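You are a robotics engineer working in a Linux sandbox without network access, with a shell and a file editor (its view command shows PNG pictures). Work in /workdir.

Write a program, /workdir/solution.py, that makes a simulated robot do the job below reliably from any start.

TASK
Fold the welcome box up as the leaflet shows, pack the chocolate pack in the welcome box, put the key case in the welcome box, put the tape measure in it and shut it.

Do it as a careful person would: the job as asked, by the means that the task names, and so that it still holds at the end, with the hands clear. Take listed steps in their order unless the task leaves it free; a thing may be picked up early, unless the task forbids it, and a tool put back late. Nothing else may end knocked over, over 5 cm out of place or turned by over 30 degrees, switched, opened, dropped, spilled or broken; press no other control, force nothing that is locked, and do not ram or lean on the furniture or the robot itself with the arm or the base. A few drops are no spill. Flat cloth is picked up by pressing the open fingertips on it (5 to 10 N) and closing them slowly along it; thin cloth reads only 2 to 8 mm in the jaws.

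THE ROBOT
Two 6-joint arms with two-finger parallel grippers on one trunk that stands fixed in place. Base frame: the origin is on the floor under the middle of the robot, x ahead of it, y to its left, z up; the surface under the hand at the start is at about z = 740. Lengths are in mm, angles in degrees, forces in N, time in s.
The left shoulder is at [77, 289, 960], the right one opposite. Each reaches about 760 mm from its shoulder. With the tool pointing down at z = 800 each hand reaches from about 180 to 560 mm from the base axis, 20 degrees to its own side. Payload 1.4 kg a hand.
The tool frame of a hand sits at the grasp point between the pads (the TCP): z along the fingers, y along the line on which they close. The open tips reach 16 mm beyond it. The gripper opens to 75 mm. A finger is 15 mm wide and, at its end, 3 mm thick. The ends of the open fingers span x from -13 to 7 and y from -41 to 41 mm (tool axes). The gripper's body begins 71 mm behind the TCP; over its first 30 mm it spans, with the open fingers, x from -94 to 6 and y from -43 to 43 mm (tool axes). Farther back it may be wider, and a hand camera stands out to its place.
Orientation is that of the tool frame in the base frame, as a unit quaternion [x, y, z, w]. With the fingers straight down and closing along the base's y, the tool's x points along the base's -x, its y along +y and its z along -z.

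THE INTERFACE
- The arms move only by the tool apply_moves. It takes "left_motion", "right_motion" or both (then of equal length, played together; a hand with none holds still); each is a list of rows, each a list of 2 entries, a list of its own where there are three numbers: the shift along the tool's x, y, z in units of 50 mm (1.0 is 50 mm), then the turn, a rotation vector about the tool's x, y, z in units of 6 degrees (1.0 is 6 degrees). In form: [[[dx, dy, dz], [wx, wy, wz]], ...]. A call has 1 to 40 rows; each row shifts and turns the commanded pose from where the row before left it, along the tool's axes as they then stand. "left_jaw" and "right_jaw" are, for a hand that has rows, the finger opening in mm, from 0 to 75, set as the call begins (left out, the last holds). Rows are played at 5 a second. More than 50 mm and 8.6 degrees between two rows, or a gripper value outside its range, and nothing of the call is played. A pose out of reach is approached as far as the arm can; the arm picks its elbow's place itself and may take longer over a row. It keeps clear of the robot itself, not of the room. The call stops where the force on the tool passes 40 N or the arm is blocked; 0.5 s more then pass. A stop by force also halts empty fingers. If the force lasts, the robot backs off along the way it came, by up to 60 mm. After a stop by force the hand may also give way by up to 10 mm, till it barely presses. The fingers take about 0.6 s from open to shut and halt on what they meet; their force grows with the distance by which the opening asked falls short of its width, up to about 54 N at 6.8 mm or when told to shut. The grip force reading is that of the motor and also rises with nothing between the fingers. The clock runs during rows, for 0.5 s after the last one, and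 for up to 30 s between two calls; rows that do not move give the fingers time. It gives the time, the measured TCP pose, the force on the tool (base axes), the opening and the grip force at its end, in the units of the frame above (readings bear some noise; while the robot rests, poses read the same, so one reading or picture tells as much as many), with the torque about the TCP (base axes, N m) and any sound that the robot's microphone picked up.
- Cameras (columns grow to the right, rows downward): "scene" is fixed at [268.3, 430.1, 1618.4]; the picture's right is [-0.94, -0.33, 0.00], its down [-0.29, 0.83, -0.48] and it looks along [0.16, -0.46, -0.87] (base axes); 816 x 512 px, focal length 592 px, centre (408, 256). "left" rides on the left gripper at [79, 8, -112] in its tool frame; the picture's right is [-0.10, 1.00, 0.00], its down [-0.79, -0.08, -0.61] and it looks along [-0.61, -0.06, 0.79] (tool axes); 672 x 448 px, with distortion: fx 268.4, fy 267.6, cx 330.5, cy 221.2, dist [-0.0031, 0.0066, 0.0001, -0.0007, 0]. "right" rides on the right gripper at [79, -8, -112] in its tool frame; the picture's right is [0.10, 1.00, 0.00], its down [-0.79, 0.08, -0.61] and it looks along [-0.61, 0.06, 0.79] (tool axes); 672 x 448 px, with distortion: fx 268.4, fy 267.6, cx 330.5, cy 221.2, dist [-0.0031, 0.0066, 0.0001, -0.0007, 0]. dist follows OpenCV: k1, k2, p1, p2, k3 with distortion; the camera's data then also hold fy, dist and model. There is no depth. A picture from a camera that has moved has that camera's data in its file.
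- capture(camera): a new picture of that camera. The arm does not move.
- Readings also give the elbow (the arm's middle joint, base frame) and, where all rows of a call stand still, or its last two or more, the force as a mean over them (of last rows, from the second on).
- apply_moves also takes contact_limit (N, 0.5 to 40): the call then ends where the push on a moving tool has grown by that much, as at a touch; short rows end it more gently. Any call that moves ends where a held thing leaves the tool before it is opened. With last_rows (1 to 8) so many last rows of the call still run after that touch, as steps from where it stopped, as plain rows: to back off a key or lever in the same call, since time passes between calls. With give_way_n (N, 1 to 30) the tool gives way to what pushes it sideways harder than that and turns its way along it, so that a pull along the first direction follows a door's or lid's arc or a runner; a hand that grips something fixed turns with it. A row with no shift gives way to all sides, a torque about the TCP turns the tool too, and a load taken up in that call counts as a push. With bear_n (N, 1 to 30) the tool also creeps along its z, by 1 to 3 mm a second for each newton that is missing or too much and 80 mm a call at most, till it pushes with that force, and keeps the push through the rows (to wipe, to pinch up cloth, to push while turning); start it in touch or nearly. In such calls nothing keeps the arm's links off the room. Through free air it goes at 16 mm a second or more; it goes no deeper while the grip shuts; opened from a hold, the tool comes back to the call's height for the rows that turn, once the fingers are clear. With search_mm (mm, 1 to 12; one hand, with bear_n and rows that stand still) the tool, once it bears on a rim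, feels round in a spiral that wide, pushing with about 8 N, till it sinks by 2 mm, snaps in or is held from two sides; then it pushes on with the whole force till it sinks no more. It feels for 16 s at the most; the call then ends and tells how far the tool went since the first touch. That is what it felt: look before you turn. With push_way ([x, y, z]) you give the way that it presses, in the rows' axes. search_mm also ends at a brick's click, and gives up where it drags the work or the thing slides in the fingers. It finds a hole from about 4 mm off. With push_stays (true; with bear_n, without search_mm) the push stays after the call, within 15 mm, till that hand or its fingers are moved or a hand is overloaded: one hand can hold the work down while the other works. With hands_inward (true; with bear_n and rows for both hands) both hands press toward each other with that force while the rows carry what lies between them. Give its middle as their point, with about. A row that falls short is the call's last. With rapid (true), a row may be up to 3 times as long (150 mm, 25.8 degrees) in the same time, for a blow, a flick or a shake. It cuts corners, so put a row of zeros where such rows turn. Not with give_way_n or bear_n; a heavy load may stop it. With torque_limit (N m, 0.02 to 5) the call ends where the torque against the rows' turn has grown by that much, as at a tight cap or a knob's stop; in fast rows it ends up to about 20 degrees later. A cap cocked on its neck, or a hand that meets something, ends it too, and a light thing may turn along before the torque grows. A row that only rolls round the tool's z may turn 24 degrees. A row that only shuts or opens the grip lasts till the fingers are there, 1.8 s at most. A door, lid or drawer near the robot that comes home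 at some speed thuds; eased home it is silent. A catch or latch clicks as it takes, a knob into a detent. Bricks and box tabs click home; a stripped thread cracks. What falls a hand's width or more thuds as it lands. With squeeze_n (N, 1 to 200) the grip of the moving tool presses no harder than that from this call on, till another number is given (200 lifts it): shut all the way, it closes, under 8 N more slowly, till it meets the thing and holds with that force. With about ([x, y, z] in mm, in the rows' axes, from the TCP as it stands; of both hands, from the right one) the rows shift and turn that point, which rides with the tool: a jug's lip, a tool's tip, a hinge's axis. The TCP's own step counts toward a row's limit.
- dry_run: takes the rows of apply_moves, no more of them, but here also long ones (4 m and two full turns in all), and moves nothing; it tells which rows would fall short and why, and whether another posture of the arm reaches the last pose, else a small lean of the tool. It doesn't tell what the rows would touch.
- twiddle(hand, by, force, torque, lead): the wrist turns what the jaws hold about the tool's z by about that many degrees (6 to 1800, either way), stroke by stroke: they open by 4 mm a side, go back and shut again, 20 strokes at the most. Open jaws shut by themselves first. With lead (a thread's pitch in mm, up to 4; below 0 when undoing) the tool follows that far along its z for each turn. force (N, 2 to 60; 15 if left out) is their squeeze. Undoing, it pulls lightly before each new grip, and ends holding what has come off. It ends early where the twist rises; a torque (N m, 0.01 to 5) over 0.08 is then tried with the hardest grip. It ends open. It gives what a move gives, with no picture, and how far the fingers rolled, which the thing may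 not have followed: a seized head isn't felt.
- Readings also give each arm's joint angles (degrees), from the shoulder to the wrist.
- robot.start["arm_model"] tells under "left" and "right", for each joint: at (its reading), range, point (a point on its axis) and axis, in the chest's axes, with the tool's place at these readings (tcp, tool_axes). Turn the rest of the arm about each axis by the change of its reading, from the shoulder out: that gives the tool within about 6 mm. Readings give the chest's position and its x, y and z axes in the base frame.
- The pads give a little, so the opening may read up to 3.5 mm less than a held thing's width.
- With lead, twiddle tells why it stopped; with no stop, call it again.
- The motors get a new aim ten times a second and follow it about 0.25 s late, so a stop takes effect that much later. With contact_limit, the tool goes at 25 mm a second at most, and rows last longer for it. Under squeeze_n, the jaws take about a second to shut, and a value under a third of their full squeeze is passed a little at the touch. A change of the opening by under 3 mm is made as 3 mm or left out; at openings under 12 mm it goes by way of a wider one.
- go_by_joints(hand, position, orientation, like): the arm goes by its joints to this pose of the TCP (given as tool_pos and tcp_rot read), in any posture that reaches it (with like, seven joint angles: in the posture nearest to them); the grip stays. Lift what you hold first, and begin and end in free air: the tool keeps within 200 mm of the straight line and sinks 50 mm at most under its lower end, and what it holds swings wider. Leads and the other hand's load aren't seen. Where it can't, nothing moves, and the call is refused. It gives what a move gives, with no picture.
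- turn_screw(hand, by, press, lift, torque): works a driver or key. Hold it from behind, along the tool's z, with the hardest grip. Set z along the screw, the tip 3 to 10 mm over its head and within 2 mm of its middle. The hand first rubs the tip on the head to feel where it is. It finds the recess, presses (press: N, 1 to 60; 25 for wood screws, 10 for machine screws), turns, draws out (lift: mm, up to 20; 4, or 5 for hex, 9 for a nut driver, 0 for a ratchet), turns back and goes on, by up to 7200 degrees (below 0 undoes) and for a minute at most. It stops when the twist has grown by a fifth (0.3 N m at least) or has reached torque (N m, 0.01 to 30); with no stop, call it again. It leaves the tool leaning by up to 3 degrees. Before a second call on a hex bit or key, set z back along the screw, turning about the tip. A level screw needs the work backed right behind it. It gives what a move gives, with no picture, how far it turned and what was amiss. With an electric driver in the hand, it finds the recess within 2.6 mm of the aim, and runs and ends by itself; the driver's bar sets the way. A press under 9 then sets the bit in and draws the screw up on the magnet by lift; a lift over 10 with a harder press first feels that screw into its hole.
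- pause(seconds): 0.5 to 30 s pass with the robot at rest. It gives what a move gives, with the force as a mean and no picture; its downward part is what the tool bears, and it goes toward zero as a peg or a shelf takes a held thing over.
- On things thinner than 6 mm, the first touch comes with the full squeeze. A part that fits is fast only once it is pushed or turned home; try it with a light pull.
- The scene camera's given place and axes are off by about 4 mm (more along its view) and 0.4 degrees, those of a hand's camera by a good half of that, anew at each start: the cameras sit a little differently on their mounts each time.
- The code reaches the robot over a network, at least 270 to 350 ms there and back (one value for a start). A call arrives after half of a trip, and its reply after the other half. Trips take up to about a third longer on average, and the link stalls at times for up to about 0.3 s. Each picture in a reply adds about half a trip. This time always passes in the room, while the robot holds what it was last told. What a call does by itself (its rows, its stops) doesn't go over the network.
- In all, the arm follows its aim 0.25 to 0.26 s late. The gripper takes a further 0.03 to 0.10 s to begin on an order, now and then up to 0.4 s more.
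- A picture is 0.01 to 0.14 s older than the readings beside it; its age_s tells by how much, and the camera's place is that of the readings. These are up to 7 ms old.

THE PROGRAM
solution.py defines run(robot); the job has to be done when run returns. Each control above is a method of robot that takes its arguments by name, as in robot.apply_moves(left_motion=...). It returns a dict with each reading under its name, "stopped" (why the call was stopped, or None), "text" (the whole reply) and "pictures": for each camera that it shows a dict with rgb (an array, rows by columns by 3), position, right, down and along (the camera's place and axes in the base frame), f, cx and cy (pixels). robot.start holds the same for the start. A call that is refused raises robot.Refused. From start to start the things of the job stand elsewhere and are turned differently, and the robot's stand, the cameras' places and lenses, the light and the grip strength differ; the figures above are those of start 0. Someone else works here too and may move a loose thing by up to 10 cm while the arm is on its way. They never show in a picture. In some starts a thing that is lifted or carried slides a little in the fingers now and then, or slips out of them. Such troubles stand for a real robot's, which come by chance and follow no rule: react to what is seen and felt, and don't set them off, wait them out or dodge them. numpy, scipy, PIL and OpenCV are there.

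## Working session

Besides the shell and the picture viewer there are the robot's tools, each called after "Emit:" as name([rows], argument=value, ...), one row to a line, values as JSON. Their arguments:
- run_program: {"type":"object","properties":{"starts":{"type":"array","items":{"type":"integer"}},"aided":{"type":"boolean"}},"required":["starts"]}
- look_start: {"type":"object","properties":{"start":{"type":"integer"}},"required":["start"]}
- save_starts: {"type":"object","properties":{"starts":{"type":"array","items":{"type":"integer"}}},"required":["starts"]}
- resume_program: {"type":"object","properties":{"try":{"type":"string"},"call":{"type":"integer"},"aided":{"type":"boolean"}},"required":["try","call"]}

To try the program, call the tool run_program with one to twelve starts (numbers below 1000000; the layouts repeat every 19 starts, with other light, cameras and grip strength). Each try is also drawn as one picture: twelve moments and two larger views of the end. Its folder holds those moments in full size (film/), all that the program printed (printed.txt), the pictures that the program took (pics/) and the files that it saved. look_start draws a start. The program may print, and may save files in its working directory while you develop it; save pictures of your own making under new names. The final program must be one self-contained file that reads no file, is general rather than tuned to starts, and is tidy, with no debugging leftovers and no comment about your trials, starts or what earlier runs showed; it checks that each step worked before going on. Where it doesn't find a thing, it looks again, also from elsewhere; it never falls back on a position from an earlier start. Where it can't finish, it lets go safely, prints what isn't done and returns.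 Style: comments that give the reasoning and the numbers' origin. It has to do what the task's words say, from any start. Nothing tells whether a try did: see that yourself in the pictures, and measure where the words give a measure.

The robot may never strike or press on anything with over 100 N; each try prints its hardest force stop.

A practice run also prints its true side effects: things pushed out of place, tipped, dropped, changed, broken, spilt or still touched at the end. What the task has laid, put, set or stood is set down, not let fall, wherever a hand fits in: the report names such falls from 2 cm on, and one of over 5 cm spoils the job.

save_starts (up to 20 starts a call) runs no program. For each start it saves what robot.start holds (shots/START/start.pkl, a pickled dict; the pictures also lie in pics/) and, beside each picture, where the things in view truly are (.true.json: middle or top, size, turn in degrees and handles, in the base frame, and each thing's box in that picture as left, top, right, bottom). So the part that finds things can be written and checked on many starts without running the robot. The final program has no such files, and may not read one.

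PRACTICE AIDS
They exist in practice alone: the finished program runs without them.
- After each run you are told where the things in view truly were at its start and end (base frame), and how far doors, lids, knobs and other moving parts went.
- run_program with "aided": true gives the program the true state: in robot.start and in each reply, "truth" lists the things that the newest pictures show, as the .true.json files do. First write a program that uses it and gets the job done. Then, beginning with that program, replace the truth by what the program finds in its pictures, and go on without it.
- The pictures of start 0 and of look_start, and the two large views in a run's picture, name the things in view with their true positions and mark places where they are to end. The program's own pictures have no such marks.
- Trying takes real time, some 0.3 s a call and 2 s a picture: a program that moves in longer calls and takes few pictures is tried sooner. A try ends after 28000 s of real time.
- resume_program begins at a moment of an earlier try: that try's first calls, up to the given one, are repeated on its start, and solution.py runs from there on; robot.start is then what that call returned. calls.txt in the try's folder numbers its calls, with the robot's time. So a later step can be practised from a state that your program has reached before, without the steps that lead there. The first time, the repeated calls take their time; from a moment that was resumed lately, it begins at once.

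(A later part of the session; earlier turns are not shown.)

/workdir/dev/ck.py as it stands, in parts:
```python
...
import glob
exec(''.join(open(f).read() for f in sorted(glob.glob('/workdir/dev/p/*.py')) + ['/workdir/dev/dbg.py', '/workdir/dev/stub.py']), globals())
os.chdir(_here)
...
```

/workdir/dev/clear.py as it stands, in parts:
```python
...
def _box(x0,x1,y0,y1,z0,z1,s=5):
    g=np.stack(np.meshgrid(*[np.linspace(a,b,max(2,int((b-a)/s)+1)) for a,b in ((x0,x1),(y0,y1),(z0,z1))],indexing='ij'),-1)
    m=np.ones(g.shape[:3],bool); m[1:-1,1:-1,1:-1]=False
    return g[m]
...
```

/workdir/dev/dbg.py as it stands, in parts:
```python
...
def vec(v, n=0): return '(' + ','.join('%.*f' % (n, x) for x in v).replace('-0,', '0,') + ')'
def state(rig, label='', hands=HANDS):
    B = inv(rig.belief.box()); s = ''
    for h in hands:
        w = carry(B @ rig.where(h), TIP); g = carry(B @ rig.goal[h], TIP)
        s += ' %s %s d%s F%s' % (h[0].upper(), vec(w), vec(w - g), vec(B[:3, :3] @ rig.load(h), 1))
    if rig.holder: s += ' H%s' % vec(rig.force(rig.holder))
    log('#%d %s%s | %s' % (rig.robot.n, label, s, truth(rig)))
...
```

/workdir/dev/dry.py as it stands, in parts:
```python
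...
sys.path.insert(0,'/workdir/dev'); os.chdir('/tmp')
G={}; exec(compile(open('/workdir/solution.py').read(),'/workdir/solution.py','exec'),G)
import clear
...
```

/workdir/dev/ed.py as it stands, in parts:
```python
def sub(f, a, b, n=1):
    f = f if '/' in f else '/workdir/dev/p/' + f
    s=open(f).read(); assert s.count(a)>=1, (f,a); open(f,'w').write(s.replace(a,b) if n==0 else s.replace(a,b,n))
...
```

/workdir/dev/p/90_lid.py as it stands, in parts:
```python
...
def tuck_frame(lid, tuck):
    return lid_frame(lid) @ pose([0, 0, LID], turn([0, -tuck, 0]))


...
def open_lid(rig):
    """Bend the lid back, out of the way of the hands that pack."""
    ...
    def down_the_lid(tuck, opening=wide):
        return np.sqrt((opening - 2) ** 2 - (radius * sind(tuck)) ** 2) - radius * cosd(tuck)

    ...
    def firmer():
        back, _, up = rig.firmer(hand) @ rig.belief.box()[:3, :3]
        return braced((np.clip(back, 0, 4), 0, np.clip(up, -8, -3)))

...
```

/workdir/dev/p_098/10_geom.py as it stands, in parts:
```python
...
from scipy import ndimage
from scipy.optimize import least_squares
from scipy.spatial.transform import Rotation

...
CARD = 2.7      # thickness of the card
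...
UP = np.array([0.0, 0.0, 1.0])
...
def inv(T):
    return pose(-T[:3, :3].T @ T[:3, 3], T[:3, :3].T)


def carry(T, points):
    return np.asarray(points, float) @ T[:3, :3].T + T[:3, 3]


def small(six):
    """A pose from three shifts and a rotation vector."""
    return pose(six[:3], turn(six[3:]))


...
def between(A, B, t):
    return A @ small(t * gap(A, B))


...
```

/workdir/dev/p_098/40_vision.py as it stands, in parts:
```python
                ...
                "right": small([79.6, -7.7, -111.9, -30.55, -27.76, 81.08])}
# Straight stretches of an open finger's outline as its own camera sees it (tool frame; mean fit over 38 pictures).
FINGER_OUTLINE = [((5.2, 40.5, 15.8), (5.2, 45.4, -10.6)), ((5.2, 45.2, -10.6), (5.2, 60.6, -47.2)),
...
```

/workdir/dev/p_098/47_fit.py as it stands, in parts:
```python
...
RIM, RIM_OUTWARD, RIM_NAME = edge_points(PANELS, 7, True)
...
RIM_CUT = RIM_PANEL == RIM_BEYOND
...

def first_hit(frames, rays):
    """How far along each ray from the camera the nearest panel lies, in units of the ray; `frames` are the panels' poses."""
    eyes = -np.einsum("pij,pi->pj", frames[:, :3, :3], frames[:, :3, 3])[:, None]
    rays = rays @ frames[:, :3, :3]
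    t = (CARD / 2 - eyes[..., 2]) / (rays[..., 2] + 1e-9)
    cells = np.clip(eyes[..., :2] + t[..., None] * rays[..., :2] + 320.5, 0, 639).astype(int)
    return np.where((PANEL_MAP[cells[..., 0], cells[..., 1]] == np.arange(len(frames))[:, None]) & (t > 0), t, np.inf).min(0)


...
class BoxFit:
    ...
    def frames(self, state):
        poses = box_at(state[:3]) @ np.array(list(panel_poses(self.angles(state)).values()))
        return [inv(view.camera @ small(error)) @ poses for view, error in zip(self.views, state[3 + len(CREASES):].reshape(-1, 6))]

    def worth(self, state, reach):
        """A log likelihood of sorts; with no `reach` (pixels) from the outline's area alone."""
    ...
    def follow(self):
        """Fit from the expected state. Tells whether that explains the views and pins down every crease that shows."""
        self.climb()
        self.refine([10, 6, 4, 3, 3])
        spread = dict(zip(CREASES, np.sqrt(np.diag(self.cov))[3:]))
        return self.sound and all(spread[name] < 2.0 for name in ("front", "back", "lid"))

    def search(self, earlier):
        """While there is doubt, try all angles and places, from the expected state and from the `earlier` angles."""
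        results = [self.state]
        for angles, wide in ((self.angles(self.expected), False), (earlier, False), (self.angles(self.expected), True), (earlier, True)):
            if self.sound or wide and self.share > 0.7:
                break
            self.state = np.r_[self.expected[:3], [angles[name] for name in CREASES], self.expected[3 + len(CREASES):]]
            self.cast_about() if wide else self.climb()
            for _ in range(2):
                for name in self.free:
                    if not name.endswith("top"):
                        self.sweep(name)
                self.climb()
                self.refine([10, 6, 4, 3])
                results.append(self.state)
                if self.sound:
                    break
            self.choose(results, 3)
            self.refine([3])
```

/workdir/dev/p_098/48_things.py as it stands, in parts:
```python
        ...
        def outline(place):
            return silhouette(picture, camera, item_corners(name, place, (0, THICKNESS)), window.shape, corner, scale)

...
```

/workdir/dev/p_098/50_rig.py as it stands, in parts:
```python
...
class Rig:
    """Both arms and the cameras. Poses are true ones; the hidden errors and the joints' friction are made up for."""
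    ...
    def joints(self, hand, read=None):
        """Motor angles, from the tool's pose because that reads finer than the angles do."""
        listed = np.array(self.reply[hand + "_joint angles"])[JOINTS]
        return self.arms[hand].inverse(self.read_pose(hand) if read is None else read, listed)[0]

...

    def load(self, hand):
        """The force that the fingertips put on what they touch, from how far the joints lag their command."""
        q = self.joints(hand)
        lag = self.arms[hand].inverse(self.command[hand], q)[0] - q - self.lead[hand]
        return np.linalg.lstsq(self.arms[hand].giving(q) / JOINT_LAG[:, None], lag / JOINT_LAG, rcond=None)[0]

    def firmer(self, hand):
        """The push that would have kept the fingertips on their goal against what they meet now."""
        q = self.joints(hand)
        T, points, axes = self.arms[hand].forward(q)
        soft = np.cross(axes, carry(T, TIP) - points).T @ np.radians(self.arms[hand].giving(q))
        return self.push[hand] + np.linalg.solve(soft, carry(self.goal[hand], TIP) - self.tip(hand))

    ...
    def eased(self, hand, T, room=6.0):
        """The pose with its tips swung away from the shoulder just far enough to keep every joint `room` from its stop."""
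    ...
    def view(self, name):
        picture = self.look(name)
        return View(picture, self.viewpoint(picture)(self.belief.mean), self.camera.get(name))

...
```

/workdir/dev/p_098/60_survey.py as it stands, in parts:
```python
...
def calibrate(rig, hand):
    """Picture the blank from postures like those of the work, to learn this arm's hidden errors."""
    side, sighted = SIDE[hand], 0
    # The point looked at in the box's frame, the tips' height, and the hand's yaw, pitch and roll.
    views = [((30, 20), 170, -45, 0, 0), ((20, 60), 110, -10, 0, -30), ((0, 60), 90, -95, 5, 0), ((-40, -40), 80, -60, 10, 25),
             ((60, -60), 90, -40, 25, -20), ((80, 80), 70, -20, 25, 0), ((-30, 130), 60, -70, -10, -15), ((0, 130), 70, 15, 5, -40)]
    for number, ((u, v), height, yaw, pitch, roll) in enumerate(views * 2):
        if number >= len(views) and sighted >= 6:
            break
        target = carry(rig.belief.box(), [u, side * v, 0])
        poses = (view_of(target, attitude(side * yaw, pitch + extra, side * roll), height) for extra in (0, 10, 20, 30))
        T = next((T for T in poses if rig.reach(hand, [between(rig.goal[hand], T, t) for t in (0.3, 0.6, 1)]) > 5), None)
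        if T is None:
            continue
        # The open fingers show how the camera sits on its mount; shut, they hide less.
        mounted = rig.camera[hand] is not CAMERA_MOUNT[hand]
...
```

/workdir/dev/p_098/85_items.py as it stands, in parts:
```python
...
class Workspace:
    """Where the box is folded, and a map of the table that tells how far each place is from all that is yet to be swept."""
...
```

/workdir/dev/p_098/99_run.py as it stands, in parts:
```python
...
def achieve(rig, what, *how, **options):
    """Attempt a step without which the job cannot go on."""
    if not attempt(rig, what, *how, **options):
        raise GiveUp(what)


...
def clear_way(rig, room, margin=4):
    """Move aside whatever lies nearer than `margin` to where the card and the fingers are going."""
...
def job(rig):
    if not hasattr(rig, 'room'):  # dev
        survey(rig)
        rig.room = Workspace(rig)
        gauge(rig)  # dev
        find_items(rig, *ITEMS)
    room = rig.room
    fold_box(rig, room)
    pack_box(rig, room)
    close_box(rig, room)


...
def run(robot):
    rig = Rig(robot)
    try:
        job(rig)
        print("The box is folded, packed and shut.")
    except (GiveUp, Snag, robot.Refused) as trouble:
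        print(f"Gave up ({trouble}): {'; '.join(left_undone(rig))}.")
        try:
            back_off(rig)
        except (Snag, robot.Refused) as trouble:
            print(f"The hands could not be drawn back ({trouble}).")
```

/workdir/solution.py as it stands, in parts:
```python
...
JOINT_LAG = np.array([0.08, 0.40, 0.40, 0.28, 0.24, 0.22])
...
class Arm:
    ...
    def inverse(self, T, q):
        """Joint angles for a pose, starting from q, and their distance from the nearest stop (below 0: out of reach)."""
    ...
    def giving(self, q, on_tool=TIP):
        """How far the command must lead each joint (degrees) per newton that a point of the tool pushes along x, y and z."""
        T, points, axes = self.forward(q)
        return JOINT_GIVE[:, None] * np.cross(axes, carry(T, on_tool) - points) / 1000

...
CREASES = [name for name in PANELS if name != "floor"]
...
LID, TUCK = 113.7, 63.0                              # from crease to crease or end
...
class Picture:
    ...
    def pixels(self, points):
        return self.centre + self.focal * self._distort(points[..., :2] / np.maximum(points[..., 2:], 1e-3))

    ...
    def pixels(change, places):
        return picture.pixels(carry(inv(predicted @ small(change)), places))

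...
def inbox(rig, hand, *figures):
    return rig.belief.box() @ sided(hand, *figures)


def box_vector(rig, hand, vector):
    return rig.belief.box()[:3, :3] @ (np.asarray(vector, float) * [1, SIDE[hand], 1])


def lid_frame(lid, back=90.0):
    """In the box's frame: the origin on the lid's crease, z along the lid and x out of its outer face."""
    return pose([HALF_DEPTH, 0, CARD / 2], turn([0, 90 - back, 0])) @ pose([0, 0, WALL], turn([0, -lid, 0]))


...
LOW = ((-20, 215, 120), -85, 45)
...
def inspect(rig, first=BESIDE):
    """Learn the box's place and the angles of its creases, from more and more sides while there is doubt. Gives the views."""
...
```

```bash
cd /workdir; cat dev/p/85_items.py
```

```text
# ---------------------------------------------------------------- the things to be packed

def item_outline(name, place):
    return item_corners(name, place)[:, :2]


def note_items(rig, view, least):
    """Note where a view shows things on the table whose outline fits at least so well. Gives their names."""
    seen = set()
    for name in ITEMS:
        if name not in (*rig.packed, *rig.askew):
            place, fit = locate_item(view.picture, view.camera, name)
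            if fit >= least:
                rig.items[name] = place
                seen.add(name)
            noted(rig, view, name, place, fit, least)  # dev
    return seen


# Tips, yaw and pitch from which a hand looks over the far, the near and the outer part of its half of the table.
OVERVIEWS = [((370, 300, 260), 0, 14), ((280, 300, 260), 0, 0), ((340, 450, 260), 20, 14), ((420, 220, 280), -10, 28)]


def find_items(rig, *names):
    """Look for things: from where the cameras are, then from one overview after another."""
    missing = set(names)
    hands = sorted(HANDS, key=lambda hand: -SIDE[hand] * sum(rig.items[name][1] for name in names if name in rig.items))
    for figures in (None, *OVERVIEWS):
        if figures:
            rig.travel({hand: rig.eased(hand, pose(TABLE * UP) @ sided(hand, *figures)) for hand in HANDS},
                       jaws=dict.fromkeys(HANDS, 75), wait=1)
        for camera in (*hands, "scene") if figures else (hands[0], "scene"):
            # The best false match, on the leaflet's print, fits by 0.47; a thing in full view by 0.7 or more.
            missing -= note_items(rig, rig.view(camera), 0.62)
            if not missing:
                return
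    raise GiveUp("finding the " + " and the ".join(sorted(missing)))


def stack_height(rig):
    return CARD + THICKNESS * len(rig.packed)


def glimpse(rig, views, name):
    """Where a thing shows in or against the box: its middle and its turn from the box's length, in the box's frame; or None."""
    B, level = rig.belief.box(), stack_height(rig) + THICKNESS / 2
    near = carry(B, [[u, v, z] for u in (-65, 65) for v in (-160, 160) for z in (0, 90)])
    # The middle is where the views' lines of sight meet. What only one view shows lies low, behind a wall.
    across, sums, turns = 1e-3 * np.diag(UP), 1e-3 * THICKNESS * UP, {}
    for view in views:
        picture, camera = view.picture, inv(B) @ view.camera
        colour = (item_evidence(picture, view.camera, name) > 0) & silhouette(picture, view.camera, near, picture.blue.shape)
        colour = cv2.morphologyEx(colour.astype(np.uint8), cv2.MORPH_OPEN, np.ones((3, 3)))
        patches = cv2.findContours(colour, cv2.RETR_EXTERNAL, cv2.CHAIN_APPROX_NONE)[0]
        if not patches:
            continue
        eye, rays = camera[:3, 3], picture.rays(max(patches, key=cv2.contourArea)[:, 0]) @ camera[:3, :3].T
        middle, size, angle = cv2.minAreaRect((eye[:2] + rays[:, :2] * (level - eye[2]) / rays[:, 2:]).astype(np.float32))
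        log('   patch', vec(middle), vec(size), round(angle))  # dev
        if np.prod(size) > 0.2 * np.prod(ITEMS[name][:2]):
            line = unit([*middle, level] - eye)
            aside = np.eye(3) - np.outer(line, line)
            across, sums, turns[np.prod(size)] = across + aside, sums + aside @ eye, (angle + 45) % 90 - 45
    return (np.linalg.solve(across, sums), turns[max(turns)]) if turns else None


def check_packed(rig, name, room):
    """Look whether the thing lies flat in the box, clear of where the lid's flaps will go; if not, where it is."""
    rig.askew.clear()
    sight = glimpse(rig, inspect(rig, ABOVE)[:2], name)
    log('inside', name, sight, inside_truth(rig, name))  # dev
    if sight is None or abs(sight[0][0]) > HALF_DEPTH or abs(sight[0][1]) > 160:
        return find_items(rig, name)
    u, v, z = sight[0]
    if abs(v) > HALF_WIDTH:     # it leans on the wall or lies close to it
        rig.items[name] = np.r_[carry(rig.belief.box(), sight[0])[:2], place_of(rig.belief.box())[2] + 90 + sight[1]]
        return
    rig.items.pop(name, None)
    # The wings go down 87 mm from the middle. A thing that is still not well placed after two more tries is left as it is.
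    well_placed = abs(v) + ITEMS[name][0] / 2 < 78 and u > -15 and z < stack_height(rig) + THICKNESS + 4
    if well_placed or room.put_right[name] > 1:
        rig.packed.append(name)
    else:
        rig.askew[name] = sight


def grip_at(point, yaw, pitch):
    return resting(point, attitude(yaw, pitch))


def off_shelf(T):
    """How far camera, gripper and wrist stay from the shelf that bears the arms, which reaches x = 160 and z = 919."""
    points = carry(T, [[79, 0, -112], [-94, 0, -86], [0, 0, -150], [0, 0, -230]])
    return (np.hypot(np.maximum(points[:, 0] - 160, 0), np.maximum(points[:, 2] - 919, 0)) - [30, 25, 55, 55]).min()


def choose_grip(rig, name, place, failed):
    """The hand, yaw and pitch that take the thing across its width with the least lean; None if it is out of reach."""
    length, width = ITEMS[name][:2]
    hand = "left" if place[1] > rig.belief.box()[1, 3] else "right"
    poses = panel_poses(rig.angles)
    points, _, owners = edge_points(PANELS, 15, True)
    card = carry(rig.belief.box(), [carry(poses[owner], point) for point, owner in zip(points, owners)])
    best = (-np.inf, None)
    for pitch in (0, 10, 20, 30, 40):
        for yaw in (place[2] + np.arange(0, 360, 90 if length == width else 180) + 180) % 360 - 180:
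            low, high = (grip_at([*place[:2], TABLE + z], yaw, pitch) for z in (3, 60))
            room = min(rig.posture(hand, low)[1], rig.posture(hand, high)[1], off_shelf(low) / 2, 16)
            # The corners of the gripper's body and the camera have to stay off the box.
            body = carry(low, [[x, y, -70] for x in (-94, -45, 6) for y in (-60, 60)] + [[90, 0, -115]])
            clear = min(np.linalg.norm(body[:, None] - card, axis=2).min(), 35)
            again = sum((abs(yaw - y) < 30) * (1 + (pitch == p)) for _, y, p in failed)
            worth = room - abs(pitch - 10) / 10 + clear / 4 - 5 * again
            if room > 3 and worth > best[0]:
                best = (worth, (hand, yaw, pitch))
    return best[1]


def rake(rig, name, spot):
    """Pull a thing that lies too far out toward the shoulder, and a little toward `spot`, with the half open fingers.

    They are set down behind it or, where the arm ends short of that, on it. Leaning by 48 degrees the hand reaches 680 mm;
    any flatter and its camera would touch the table."""
    place = rig.items[name]
    hand = "left" if place[1] > rig.belief.box()[1, 3] else "right"
    out = place[:2] - rig.arms[hand].points[0][:2]
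    distance, yaw = np.linalg.norm(out), np.degrees(np.arctan2(out[1], out[0]))
    frame = box_at([*place[:2], yaw])
    corners = carry(inv(frame), item_corners(name, place))
    rim = np.linspace(corners, np.roll(corners, 1, axis=0), 20).reshape(-1, 3)
    behind, side = min(((rim[abs(rim[:, 1] - side) < 20, 0].max(), side) for side in (0, -14, 14)), key=lambda b: b[0] + abs(b[1]) / 2)
    first, last = min(behind + 28, 678 - distance), min(445 - distance, -40) + 30
    drift = np.clip(carry(inv(frame), [*spot, 0])[1], 0.3 * (last - first), 0.3 * (first - last))

    def at(x, y, z):
        return grip_at(carry(frame, [x, y, z]), yaw, np.clip((distance + x - 470) / 4, 25, 48))

    rig.travel({hand: [rig.eased(hand, at(-20, side, 130)), rig.eased(hand, at(first, side, 40), 3)]}, jaws={hand: 26})
    rig.move({hand: at(first, side, 2)}, 60, push={hand: -2 * UP})
    state(rig, 'rake', [hand])  # dev
    rig.move({hand: [at(x, y, 2) for x, y in np.linspace([first, side], [last, drift], 5)[1:]]}, 70)
    state(rig, 'raked', [hand])  # dev
    rig.move({hand: [at(last + 10, drift, 8), at(last + 14, drift, 60)]}, push={hand: np.zeros((2, 3))})
    rig.travel({hand: rig.eased(hand, at(last - 30, drift, 150))})


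def pick(rig, name, room):
    """Take a thing and lift it by 3 cm. Gives the hand and its pitch."""
    for _ in range(6):
        before = rig.items[name]
        grip = choose_grip(rig, name, before, room.failed[name])
        if grip is None:
            rake(rig, name, room.spot(name))
            find_items(rig, name)
            continue
        hand, yaw, pitch = grip
        hover = grip_at([*before[:2], TABLE + 60], yaw, pitch)
        far = np.linalg.norm(gap(rig.goal[hand], hover)[:3]) > 40 or np.linalg.norm(gap(rig.goal[hand], hover)[3:]) > 30
        rig.travel({hand: [rig.eased(hand, pose(60 * UP) @ hover)] * int(far) + [hover]}, jaws={hand: 75}, wait=1)
        # The thing may have been moved meanwhile, so it only counts as found when it is seen from right above.
        if name not in note_items(rig, rig.view(hand), 0.72):
            rig.travel({hand: rig.eased(hand, pose(120 * UP) @ hover)})
            find_items(rig, name)
            continue
        place, step = rig.items[name], 90 if ITEMS[name][0] == ITEMS[name][1] else 180
        yaw += (place[2] - yaw + step / 2) % step - step / 2
        if np.linalg.norm(place[:2] - before[:2]) < 20 and abs(yaw - grip[1]) < 15:
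            break
    else:
        raise Snag(f"the {name} could not be reached")
    room.failed[name].append(grip)
    rig.move({hand: grip_at([*place[:2], TABLE + 26], yaw, pitch)})
    rig.settle(hand, within=1.2)
    rig.move({hand: grip_at([*place[:2], TABLE + 3], yaw, pitch)}, 60)
    take_up(rig, hand, name, 27)
    room.failed[name].clear()
    return hand, pitch


def take_up(rig, hand, name, rise):
    width, squeeze = ITEMS[name][1:3]
    rig.move({hand: rig.goal[hand]}, jaws={hand: 0}, wait=12, squeeze_n=squeeze)
    state(rig, 'grip %.1f %.1f' % (rig.width(hand), rig.reply[hand + '_grip_force']), [hand])  # dev
    if abs(rig.width(hand) - width + 1) > 5:
        raise Snag(f"the fingers missed the {name}")
    rig.move({hand: pose(rise * UP) @ rig.goal[hand]}, 80, holding=True)
    check_held(rig, hand, name)


def check_held(rig, hand, name):
    if rig.width(hand) < ITEMS[name][1] - 7:
        raise Snag(f"the {name} slipped out of the fingers")


def set_down(rig, hand, name, T, rise):
    """Lower the held thing from just above T until it lies, let it go and rise."""
    rig.settle(hand, within=1.2)
    check_held(rig, hand, name)
    rig.move({hand: pose(-2 * UP) @ T}, 30)
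    state(rig, 'down', [hand])  # dev
    rig.move({}, jaws={hand: ITEMS[name][1] + 9}, wait=3)
    rig.move({hand: [pose(20 * UP) @ T, rig.eased(hand, pose(rise * UP) @ T)]}, squeeze_n=200)


class Workspace:
    """Where the box is folded, and a map of the table that tells how far each place is from all that is yet to be swept."""

    CELL, CORNER = 4.0, np.array([0.0, -800.0])

    def __init__(self, rig):
        self.rig, self.failed = rig, {name: [] for name in ITEMS}      # the grips that did not get a thing up
        self.put_right = dict.fromkeys(ITEMS, 0)                        # how often each has been taken again in the box
        x, _, yaw = place_of(rig.belief.box())
        # The arms fold best about 400 mm ahead. The table is only known to reach as near as the blank does.
        edge = carry(rig.belief.box(), edge_points(PANELS)[0])[:, 0].min()
        self.turned, self.home = np.array([max(400.0, x - 45), 0, 90 if yaw > 0 else -90]), np.array([max(400.0, edge + 70), 0, 0])
        self.nearest = max(300.0, x - 70)

    def swept(self):
        """Outlines of what the card and the fingers that lift its flaps will still cover of the table."""
        def drawn(place, lines):
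            return [carry(box_at(place), [[*p[:2], 0] for p in line])[:, :2] for line in lines]

        rig, here = self.rig, place_of(self.rig.belief.box())
        outlines = [drawn(place, [[(-70, -115), (70, -115), (70, 115), (-70, 115)]])[0] for place in (here, self.home)]
        if rig.angles["front"] < 40:
            outlines += drawn(self.turned, [[(300, -45), (365, -45), (365, 45), (300, 45)]])
            for place in swing_places(here, self.turned):
                outlines += drawn(place, [line for *_, line in PANELS.values()])
            here = self.turned
        for hand in HANDS:
            if rig.angles[hand + " outer"] < 35:
                outlines += drawn(self.home, [[(u, v * SIDE[hand]) for u, v in ((-45, 0), (45, 0), (45, 305), (-45, 305))]])
                for place in np.linspace(here, self.home, 10):
                    outlines += drawn(place, [PANELS[f"{hand} {panel}"][3] for panel in ("outer", "top", "inner")])
        return outlines

    def distances(self, outlines):
        free = np.ones((250, 400), np.uint8)
        for outline in outlines:
            cv2.fillConvexPoly(free, cv2.convexHull(np.round((outline - self.CORNER) / self.CELL).astype(np.int32)[:, ::-1].copy()), 0)
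        return self.CELL * cv2.distanceTransform(free, cv2.DIST_L2, 5)

    def in_the_way(self, margin):
        room = self.distances(self.swept())
        return [name for name, place in self.rig.items.items()
                if (room[self.distances([item_outline(name, place)]) == 0] < margin).any()]

    def spot(self, name):
        """The nearest place that is clear for this thing and within easy reach."""
        place = self.rig.items[name]
        others = [item_outline(other, p) for other, p in self.rig.items.items() if other != name]
        x, y = self.CELL * np.mgrid[:250, :400] + self.CORNER[:, None, None]
        room = np.minimum(self.distances(self.swept()), self.distances(others) - 12) - np.hypot(*ITEMS[name][:2]) / 2
        reach = np.hypot(x - 60, y - 300 * np.sign(place[1] - self.rig.belief.box()[1, 3]))
        lack = np.maximum(22 - room, 0) + np.maximum(reach - 450, 0) + np.maximum(self.nearest - x, 0)
        best = np.unravel_index((np.hypot(x - place[0], y - place[1]) + 20 * lack).argmin(), x.shape)
        return np.array([x[best], y[best]])


TURNING = 270.0     # how far to the side of the box's middle a hand can turn all the way round
CARRYING = 96.0     # height at which a thing clears the side walls, even if it has tilted a little in the fingers


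def bring(rig, hand, name, stops, T, rise):
    """Carry a thing by way of `stops` and set it down at T. After a snag it is put back rather than let fall."""
    taken = pose(-27 * UP) @ rig.goal[hand]
    # Away from the shelf and the box first: in turning, the camera would meet the one and the gripper's body the other's wing.
    x, y = rig.tip(hand)[:2] - [0, rig.belief.box()[1, 3]]
    away = np.array([max(300 - x, 0), SIDE[hand] * max(TURNING - abs(y), 0) * (rig.angles["back"] > 45), 0])
    if abs(away).max() > 5:
        stops = [rig.eased(hand, pose(away) @ rig.goal[hand], 2)] + stops
    try:
        carry_level(rig, hand, stops)
        set_down(rig, hand, name, T, rise)
    except Snag:
        if abs(rig.width(hand) - ITEMS[name][1] + 1) < 5:
            up = max(TABLE + CARRYING - rig.tip(hand)[2], 0)
            carry_level(rig, hand, [pose(up * UP) @ rig.goal[hand], pose(CARRYING * UP) @ taken, pose(10 * UP) @ taken])
            set_down(rig, hand, name, taken, 130)
        raise


def set_aside(rig, name, room):
    """Move a thing out of the blank's way, carrying it low."""
    hand, pitch = pick(rig, name, room)
    spot = room.spot(name)
    yaw = np.degrees(np.arctan2(spot[1] - 300 * SIDE[hand], spot[0] - 60)) - 30 * SIDE[hand]
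    T = grip_at([*spot, TABLE + 3], yaw, pitch)
    bring(rig, hand, name, [pose(27 * UP) @ T, pose(10 * UP) @ T], T, 130)
    rig.move({}, jaws={hand: 75}, wait=1)


def carry_level(rig, hand, stops):
    """Carry a thing by way of these poses; the hand only turns about the upright, and never through its blind side."""
    path, last = [], rig.goal[hand]
    for T in stops:
        was, now = [(np.degrees(np.arctan2(-P[0, 1], P[1, 1])) + 40 * SIDE[hand] + 180) % 360 for P in (last, T)]
        for t in (0.25, 0.5, 0.75, 1):
            path.append(rig.eased(hand, tip_at((1 - t) * carry(last, TIP) + t * carry(T, TIP),
                                               turn(t * (now - was) * UP) @ last[:3, :3]), 2))
        last = T
    rig.move({hand: path}, 130, holding=True)


def over_box(rig, hand, point, pitch, turned=0.0):
    return grip_at(carry(rig.belief.box(), point), place_of(rig.belief.box())[2] - 90 * SIDE[hand] + turned, pitch)


def pack(rig, name, room):
    """Lay a thing along the middle of the box, on top of those that are in it."""
    if name in rig.askew:
        room.put_right[name] += 1
        return put_right(rig, name)
    hand, pitch = pick(rig, name, room)

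    def over(v, z):
        return over_box(rig, hand, [4, v * SIDE[hand], z], pitch)

    # The thing is brought low to the box's side and lifted only there, so that it would not fall far.
    height = stack_height(rig) + 3
    stops = [over(TURNING, 32), over(200, 32), over(190, CARRYING), over(0, CARRYING), over(0, height + 14)]
    bring(rig, hand, name, stops, over(0, height), 105 - height)


def put_right(rig, name):
    """Take a thing that has fallen into the box by its middle, lift it clear of the others and lay it where it belongs.

    One that leans hangs down by up to 45 mm, and turns flat between the pads as it is set down."""
    (u, v, z), turned = rig.askew[name]
    # The fingertips stay 7 mm above what lies beneath, or they would take that along.
    hand, height = "left" if v > 0 else "right", stack_height(rig) + 7
    flat = abs(z - height) < 9 and abs(v) + ITEMS[name][0] / 2 < 90
    low = height if flat else max(z - 8, CARD + 3)

    def above(z):
        return over_box(rig, hand, [u, np.clip(v, -75, 75), z], 10, turned)

    def middle(z):
        return over_box(rig, hand, [4, 0, z], 10)

    # Opened any wider, the fingers' roots would not fit between the front and back walls.
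    rig.travel({hand: above(130)}, jaws={hand: ITEMS[name][1] + 15})
    rig.move({hand: above(low + 24)})
    rig.settle(hand, within=1.2)
    rig.move({hand: above(low)}, 60)
    clear = max(height + (15 if flat else 45), low + 15)
    take_up(rig, hand, name, clear - low)
    rig.move({hand: middle(clear)}, 60, holding=True)
    set_down(rig, hand, name, middle(height), 105 - height)
```

```bash
cd /workdir/dev; python3 - <<'EOF'
from ed import *
sub('40_vision.py', "as its own camera sees it (tool frame; mean fit over 38 pictures).", "(tool frame), measured in its own camera's picture.")
sub('85_items.py', "# The best false match, on the leaflet's print, fits by 0.47; a thing in full view by 0.7 or more.", "# The leaflet's print can pass for a thing with a fit of up to 0.5; a thing in full view fits by 0.7 or more.")
sub('99_run.py', "except (GiveUp, Snag, robot.Refused) as trouble:\n        print(f\"Gave up", "except (GiveUp, Snag, robot.Refused, np.linalg.LinAlgError) as trouble:\n        print(f\"Gave up")
EOF
cat > head.txt <<'EOF'
"""Fold the welcome box, pack the chocolate pack, the key case and the tape measure in it, and shut it.

The leaflet's order is kept: front and back walls, ears, side walls rolled over until their tabs click, the three things,
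then the lid's wings and tuck flap, and the lid.

The arms' readings are off by millimetres and degrees, which is too much for card 2.7 mm thick. So the hand cameras first
picture the flat blank, whose outline is known, and a Kalman filter learns each arm's errors from that. After every step a
model of the box with all its creases is fitted to new pictures, and the step is repeated until they show it done. The
joints are soft, so a force is applied by letting the command lead the hand.

Lengths are in mm, angles in degrees, forces in N. In the box's frame u runs to its back wall and v to its left.
"""
EOF
cat > final.py <<'EOF'
# writes /workdir/solution.py from dev/p without the development lines
import glob, re, ast, builtins
lines = ''.join(open(f).read() for f in sorted(glob.glob('/workdir/dev/p/*.py'))).split('\n')
out, guard = [], None
for l in lines:
    ind = len(l) - len(l.lstrip())
    if guard is not None and l.strip() and ind <= guard: guard = None
    if l.endswith('# dev'):
        if l.endswith(':  # dev'): guard = ind
        continue
    out.append(l[4:] if guard is not None and l.strip() else l)
s = '\n'.join(out)
s = s.replace("    rig.room = Workspace(rig)\n", "    room = Workspace(rig)\n").replace("    room = rig.room\n", "")
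s = open('/workdir/dev/head.txt').read() + '\n' + s
open('/workdir/solution.py', 'w').write(s)
tree = ast.parse(s)
stored = {n.id for n in ast.walk(tree) if isinstance(n, ast.Name) and not isinstance(n.ctx, ast.Load)}
stored |= {n.name for n in ast.walk(tree) if isinstance(n, (ast.FunctionDef, ast.ClassDef, ast.ExceptHandler))}
args = {n.arg for n in ast.walk(tree) if isinstance(n, ast.arg)}
imported = {(a.asname or a.name) for n in ast.walk(tree) if isinstance(n, (ast.Import, ast.ImportFrom)) for a in n.names}
loaded = {n.id for n in ast.walk(tree) if isinstance(n, ast.Name) and isinstance(n.ctx, ast.Load)}
attrs = {n.attr for n in ast.walk(tree) if isinstance(n, ast.Attribute) and isinstance(n.ctx, ast.Load)}
print('undefined', loaded - stored - args - imported - set(dir(builtins)))
print('unused', (stored | imported) - loaded - attrs - {None})
print('unused attrs', {n.attr for n in ast.walk(tree) if isinstance(n, ast.Attribute) and isinstance(n.ctx, ast.Store)} - attrs)
for f in ast.walk(tree):
    if isinstance(f, ast.FunctionDef):
        used = {n.id for n in ast.walk(f) if isinstance(n, ast.Name) and isinstance(n.ctx, ast.Load)}
        own = {n.id for n in ast.walk(f) if isinstance(n, ast.Name) and isinstance(n.ctx, ast.Store)} | {a.arg for a in f.args.args}
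        if own - used - {'_', 'self'}: print('  in', f.name, own - used - {'_', 'self'})
print(len(s.split('\n')), 'lines;', sum(len(l) > 130 for l in s.split('\n')), 'over 130; longest', max(map(len, s.split('\n'))))
EOF
python3 final.py; cd ..; grep -n "dev\b\|truth\|open(\|log(\|state(rig" solution.py | head; awk 'length>130 {print NR": "length}' solution.py | tr '\n' ' '
```

```text
undefined set()
unused {'_', '__init__', 'least_squares', 'run', 'load'}
unused attrs set()
  in locate_item {'labels'}
2453 lines; 29 over 130; longest 163
529: 132 540: 132 542: 134 574: 136 586: 132 595: 143 652: 134 681: 137 740: 152 920: 131 1225: 132 1491: 135 1537: 147 1549: 135 1552: 134 1572: 136 1632: 163 1820: 135 1901: 131 1926: 135 2063: 134 2156: 133 2203: 133 2233: 136 2272: 141 2350: 137 2355: 133 2384: 138 2424: 133 
```

```bash
cd /workdir; awk 'length>130 && !/# dev$/ {print FILENAME":"FNR": "$0}' dev/p/*.py | sed 's#dev/p/##'
```

```text
47_fit.py:68:         points, outward, normal = (np.einsum("nij,nj->ni", F[:, :3, :3], v) for v in (RIM, RIM_OUTWARD, np.tile(UP, (len(RIM), 1))))
47_fit.py:79:         use = np.flatnonzero(shown & (outline | facing) & (np.linalg.norm(tangent, axis=1) * points[:, 2] > 0.3 * picture.focal[0]))
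47_fit.py:81:         local = RIM - outline[:, None] * (CARD / 2 * np.sign((normal * sight).sum(1))[:, None] * UP - ~RIM_CUT[:, None] * RIM_OUTWARD)
47_fit.py:113:         self.spread = np.r_[place_spread, [0.3 if name in fixed else 8 for name in CREASES], np.tile([1.0] * 3 + [0.2] * 3, len(views))]
47_fit.py:125:         return [inv(view.camera @ small(error)) @ poses for view, error in zip(self.views, state[3 + len(CREASES):].reshape(-1, 6))]
47_fit.py:134:                 total += (np.minimum(evidence, 1) * (1 - 0.5 * np.linspace(-1, 1, evidence.shape[1]) ** 2)).max(1).sum() - 0.35 * len(evidence)
47_fit.py:191:                     (view.picture.pixels(np.einsum("nij,nj->ni", F[panels, :3, :3], local) + F[panels, :3, 3]) * across).sum(1) - goal
47_fit.py:221:         for angles, wide in ((self.angles(self.expected), False), (earlier, False), (self.angles(self.expected), True), (earlier, True)):
48_things.py:44:     count, labels, stats, middles = cv2.connectedComponentsWithStats(cv2.morphologyEx((evidence > 0).astype(np.uint8), cv2.MORPH_OPEN, np.ones((3, 3))))
50_rig.py:147:                 parts = int(max(np.linalg.norm(gaps[:, :3], axis=1).max() / 45, np.linalg.norm(gaps[:, 3:], axis=1).max() / 8)) + 1
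60_survey.py:37:              ((60, -60), 90, -40, 25, -20), ((80, 80), 70, -20, 25, 0), ((-30, 130), 60, -70, -10, -15), ((0, 130), 70, 15, 5, -40)]
80_walls.py:56:     rig.move({far: [back.at(170, 70, 34, 10), back.at(240, 130, 50, 10)], near: [holder.at(30, 25, 45), holder.at(120, 120, 55)]}, 160)
80_walls.py:105:         return rig.eased(hand, inbox(rig, hand, point, 0, pitch, elevation), 1.5), (box_vector(rig, hand, 2.2 * P[:3, 2]) - 0.5 * UP) * (angle > 0)
80_walls.py:117:         leans = [(np.interp(a, [30, 90, 150], [0, 20, 32]), np.interp(a, [30, 150], [38, 32])) if way > 0 else (0, 42) for a in angles]
80_walls.py:120:         around = [rig.eased(hand, inbox(rig, hand, point, 0, 0, 40), 1.5) for point in ((85 * way, 205, 45), (behind * way, 172, 22))]
80_walls.py:141:     rig.travel({other: on_front(rig, other, front, 110), hand: on_wing(rig, hand, wing, lid, back, 90, 70)}, jaws={other: 36, hand: 50})
80_walls.py:207:         rig.move({hand: pose(box_vector(rig, hand, (u, 0, 0))) @ behind_inner(89, roll, opening)[0]}, 60, jaws={hand: opening}, push={hand: plane.force(-1, -2.5)})
85_items.py:133:     behind, side = min(((rim[abs(rim[:, 1] - side) < 20, 0].max(), side) for side in (0, -14, 14)), key=lambda b: b[0] + abs(b[1]) / 2)
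85_items.py:218:         self.turned, self.home = np.array([max(400.0, x - 45), 0, 90 if yaw > 0 else -90]), np.array([max(400.0, edge + 70), 0, 0])
85_items.py:243:             cv2.fillConvexPoly(free, cv2.convexHull(np.round((outline - self.CORNER) / self.CELL).astype(np.int32)[:, ::-1].copy()), 0)
90_lid.py:28:     rig.move({hand: [against(a) for a in angles]}, 100, push={hand: [box_vector(rig, hand, 2 * lid_frame(a)[:3, 0]) for a in angles]})
90_lid.py:128:     """The low corner of the left hand's front (-1) or rear (1) fingertip on `point`, the jaws' line rising by `tilt` to the back."""
90_lid.py:176:         back, _, up = carry(lid_frame(lid), [0, 0, LID - down_the_lid(tuck, opening)]) - carry(tuck_frame(lid, tuck), [0, 0, radius])
90_lid.py:208:         rig.move({hand: on_lid(rig, lid, wider, tilt)}, 100, jaws={hand: wider}, push={hand: onto_lid(rig, lid, 5), other: np.zeros(3)})
90_lid.py:251:     rig.move({hand: [on_lid(rig, lid, 70, tilt) for lid, tilt in stations]}, 60, push={hand: [onto_lid(rig, lid, 6) for lid, _ in stations]})
99_run.py:79:         achieve(rig, f"folding the {wall} wall up", lambda: rig.angles[wall] >= WALL_UP, lambda: fold(rig), lambda: clear_way(rig, room))
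99_run.py:84:     achieve(rig, f"folding the {hand} ears in", lambda: min(rig.angles[f"{hand} {wall} ear"] for wall in ("front", "back")) >= least,
99_run.py:115:             achieve(rig, "bending the lid back", lambda: rig.angles["lid"] < -10, lambda: open_lid(rig), lambda: straighten(rig, room, 22, 8))
99_run.py:155:     achieve(rig, "shutting the lid", lambda: angles["lid"] >= 85.5, lambda: shut_lid(rig), fold_flaps, lambda rig: inspect(rig, LOW))
```

```bash
cd /workdir/dev; python3 - <<'EOF'
from ed import *
sub('10_geom.py', "from scipy.optimize import least_squares\n", "")
sub('47_fit.py', '''        points, outward, normal = (np.einsum("nij,nj->ni", F[:, :3, :3], v) for v in (RIM, RIM_OUTWARD, np.tile(UP, (len(RIM), 1))))
        points += F[:, :3, 3]
''', '''        points, outward, normal = carry_each(F, RIM), np.einsum("nij,nj->ni", F[:, :3, :3], RIM_OUTWARD), F[:, :3, 2]
''')
sub('47_fit.py', '''        use = np.flatnonzero(shown & (outline | facing) & (np.linalg.norm(tangent, axis=1) * points[:, 2] > 0.3 * picture.focal[0]))
''', '''        lengthwise = np.linalg.norm(tangent, axis=1) * points[:, 2] > 0.3 * picture.focal[0]
        use = np.flatnonzero(shown & (outline | facing) & lengthwise)
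''')
sub('47_fit.py', '''        local = RIM - outline[:, None] * (CARD / 2 * np.sign((normal * sight).sum(1))[:, None] * UP - ~RIM_CUT[:, None] * RIM_OUTWARD)
        at = picture.pixels(np.einsum("nij,nj->ni", F[use, :3, :3], local[use]) + F[use, :3, 3])
''', '''        face = -CARD / 2 * np.sign((normal * sight).sum(1))[:, None] * UP
        local = RIM + outline[:, None] * (face + ~RIM_CUT[:, None] * RIM_OUTWARD)
        at = picture.pixels(carry_each(F[use], local[use]))
''')
sub('47_fit.py', '''def first_hit(frames, rays):''', '''def carry_each(frames, points):
    return np.einsum("nij,nj->ni", frames[:, :3, :3], points) + frames[:, :3, 3]


def first_hit(frames, rays):''')
sub('47_fit.py', '''        self.spread = np.r_[place_spread, [0.3 if name in fixed else 8 for name in CREASES], np.tile([1.0] * 3 + [0.2] * 3, len(views))]
''', '''        self.spread = np.r_[place_spread, [0.3 if name in fixed else 8 for name in CREASES],
                            np.tile([1.0] * 3 + [0.2] * 3, len(views))]
''')
sub('47_fit.py', '''        return [inv(view.camera @ small(error)) @ poses for view, error in zip(self.views, state[3 + len(CREASES):].reshape(-1, 6))]
''', '''        errors = state[3 + len(CREASES):].reshape(-1, 6)
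        return [inv(view.camera @ small(error)) @ poses for view, error in zip(self.views, errors)]
''')
sub('47_fit.py', '''                total += (np.minimum(evidence, 1) * (1 - 0.5 * np.linspace(-1, 1, evidence.shape[1]) ** 2)).max(1).sum() - 0.35 * len(evidence)
''', '''                nearness = 1 - 0.5 * np.linspace(-1, 1, evidence.shape[1]) ** 2
                total += (np.minimum(evidence, 1) * nearness).max(1).sum() - 0.35 * len(evidence)
''')
sub('47_fit.py', '''(view.picture.pixels(np.einsum("nij,nj->ni", F[panels, :3, :3], local) + F[panels, :3, 3]) * across).sum(1) - goal''',
 '''(view.picture.pixels(carry_each(F[panels], local)) * across).sum(1) - goal''')
sub('47_fit.py', '''        results = [self.state]
        for angles, wide in ((self.angles(self.expected), False), (earlier, False), (self.angles(self.expected), True), (earlier, True)):
''', '''        results, expected = [self.state], self.angles(self.expected)
        for angles, wide in ((expected, False), (earlier, False), (expected, True), (earlier, True)):
''')
sub('48_things.py', '''    count, labels, stats, middles = cv2.connectedComponentsWithStats(cv2.morphologyEx((evidence > 0).astype(np.uint8), cv2.MORPH_OPEN, np.ones((3, 3))))
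''', '''    colour = cv2.morphologyEx((evidence > 0).astype(np.uint8), cv2.MORPH_OPEN, np.ones((3, 3)))
    count, _, stats, middles = cv2.connectedComponentsWithStats(colour)
''')
sub('50_rig.py', '''                parts = int(max(np.linalg.norm(gaps[:, :3], axis=1).max() / 45, np.linalg.norm(gaps[:, 3:], axis=1).max() / 8)) + 1
''', '''                parts = int((np.linalg.norm(gaps.reshape(2, 2, 3), axis=2) / [45, 8]).max()) + 1
''')
between('50_rig.py', '    def load(self, hand):', '    def firmer(self, hand):', '')
between('60_survey.py', '    views = [((30, 20)', '    for number, ((u, v)', '''    views = [((30, 20), 170, -45, 0, 0), ((20, 60), 110, -10, 0, -30), ((0, 60), 90, -95, 5, 0),
             ((-40, -40), 80, -60, 10, 25), ((60, -60), 90, -40, 25, -20), ((80, 80), 70, -20, 25, 0),
             ((-30, 130), 60, -70, -10, -15), ((0, 130), 70, 15, 5, -40)]
''')
sub('80_walls.py', '''back.at(240, 130, 50, 10)], near: [holder''', '''back.at(240, 130, 50, 10)],
              near: [holder''')
sub('80_walls.py', '''        return rig.eased(hand, inbox(rig, hand, point, 0, pitch, elevation), 1.5), (box_vector(rig, hand, 2.2 * P[:3, 2]) - 0.5 * UP) * (angle > 0)
''', '''        push = (box_vector(rig, hand, 2.2 * P[:3, 2]) - 0.5 * UP) * (angle > 0)
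        return rig.eased(hand, inbox(rig, hand, point, 0, pitch, elevation), 1.5), push
''')
sub('80_walls.py', '''if way > 0 else (0, 42) for a in angles]''', '''if way > 0 else (0, 42)
                 for a in angles]''')
sub('80_walls.py', '''1.5) for point in ((85 * way''', '''1.5)
                  for point in ((85 * way''')
sub('80_walls.py', '''lid, back, 90, 70)}, jaws={other: 36''', '''lid, back, 90, 70)},
               jaws={other: 36''')
sub('80_walls.py', '''opening)[0]}, 60, jaws={hand: opening}, push=''', '''opening)[0]}, 60,
                 jaws={hand: opening}, push=''')
sub('85_items.py', '''for side in (0, -14, 14)), key=''', '''for side in (0, -14, 14)),
                       key=''')
sub('85_items.py', '''        self.turned, self.home = np.array([max(400.0, x - 45), 0, 90 if yaw > 0 else -90]), np.array([max(400.0, edge + 70), 0, 0])
''', '''        self.turned = np.array([max(400.0, x - 45), 0, 90 if yaw > 0 else -90])
        self.home = np.array([max(400.0, edge + 70), 0, 0])
''')
sub('85_items.py', '''            cv2.fillConvexPoly(free, cv2.convexHull(np.round((outline - self.CORNER) / self.CELL).astype(np.int32)[:, ::-1].copy()), 0)
''', '''            cells = np.round((outline - self.CORNER) / self.CELL).astype(np.int32)
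            cv2.fillConvexPoly(free, cv2.convexHull(cells[:, ::-1].copy()), 0)
''')
sub('90_lid.py', '''for a in angles]}, 100, push={hand: [box_vector(rig, hand, 2 *''', '''for a in angles]}, 100,
             push={hand: [box_vector(rig, hand, 2 *''')
sub('90_lid.py', '''"""The low corner of the left hand's front (-1) or rear (1) fingertip on `point`, the jaws' line rising by `tilt` to the back."""''',
 '''"""The left hand's front (-1) or rear (1) fingertip on `point`, the jaws' line rising by `tilt` to the back."""''')
sub('90_lid.py', '''        back, _, up = carry(lid_frame(lid), [0, 0, LID - down_the_lid(tuck, opening)]) - carry(tuck_frame(lid, tuck), [0, 0, radius])
''', '''        rear = carry(lid_frame(lid), [0, 0, LID - down_the_lid(tuck, opening)])
        back, _, up = rear - carry(tuck_frame(lid, tuck), [0, 0, radius])
''')
sub('90_lid.py', '''jaws={hand: wider}, push={hand: onto_lid''', '''jaws={hand: wider},
                 push={hand: onto_lid''')
sub('90_lid.py', '''in stations]}, 60, push={hand: [onto_lid''', '''in stations]}, 60,
             push={hand: [onto_lid''')
sub('99_run.py', '''lambda: fold(rig), lambda: clear_way(rig, room))''', '''lambda: fold(rig),
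                lambda: clear_way(rig, room))''')
sub('99_run.py', '''    achieve(rig, f"folding the {hand} ears in", lambda: min(''', '''    achieve(rig, f"folding the {hand} ears in",
            lambda: min(''')
sub('99_run.py', '''lambda: open_lid(rig), lambda: straighten''', '''lambda: open_lid(rig),
                    lambda: straighten''')
sub('99_run.py', '''fold_flaps, lambda rig: inspect(rig, LOW))''', '''fold_flaps,
            lambda rig: inspect(rig, LOW))''')
sub('/workdir/dev/dbg.py', '''def state(rig, label''', '''def _load(self, hand):
    q = self.joints(hand)
    lag = self.arms[hand].inverse(self.command[hand], q)[0] - q - self.lead[hand]
    return np.linalg.lstsq(self.arms[hand].giving(q) / JOINT_LAG[:, None], lag / JOINT_LAG, rcond=None)[0]
Rig.load = _load
def state(rig, label''')
EOF
python3 final.py; cd ..; cat > /tmp/cmp.py <<'EOF'
# the tidied fit has to give the same numbers as before on a saved look
import glob, pickle, sys, os
os.chdir('/tmp')
def load(d):
    g = {}; exec(''.join(open(f).read() for f in sorted(glob.glob(f'/workdir/dev/{d}/*.py'))), g); return g
res = []
for d in ('p_098', 'p'):
    g = load(d); np, cv2 = g['np'], g['cv2']; out = []
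    for f in sorted(glob.glob('/workdir/runs/098_start22/d*_box.pkl'))[::4]:
        D = pickle.load(open(f, 'rb'))
        views = [g['View'](g['Picture'](n, {**raw, 'rgb': cv2.imdecode(raw['png'], 1)}), cam, D['camera'].get(n)) for n, raw, cam in D['pictures']]
        fit = g['BoxFit'](views, D['place'], D['angles'], np.array([6, 6, 4.]), [], []); fit.follow(); fit.worth(fit.state, 3)
        p, q = g['locate_item'](views[0].picture, views[0].camera, 'key case')
        out.append(np.r_[fit.state[:19], fit.share, fit.worth(fit.state, 3), q])
    res.append(np.array(out))
print(res[0].shape, abs(res[0] - res[1]).max())
EOF
python3 /tmp/cmp.py; cp solution.py dev/final_099.py
```

```text
undefined set()
unused {'run', '_', '__init__'}
unused attrs set()
2473 lines; 0 over 130; longest 130
(5, 22) 0.0
```

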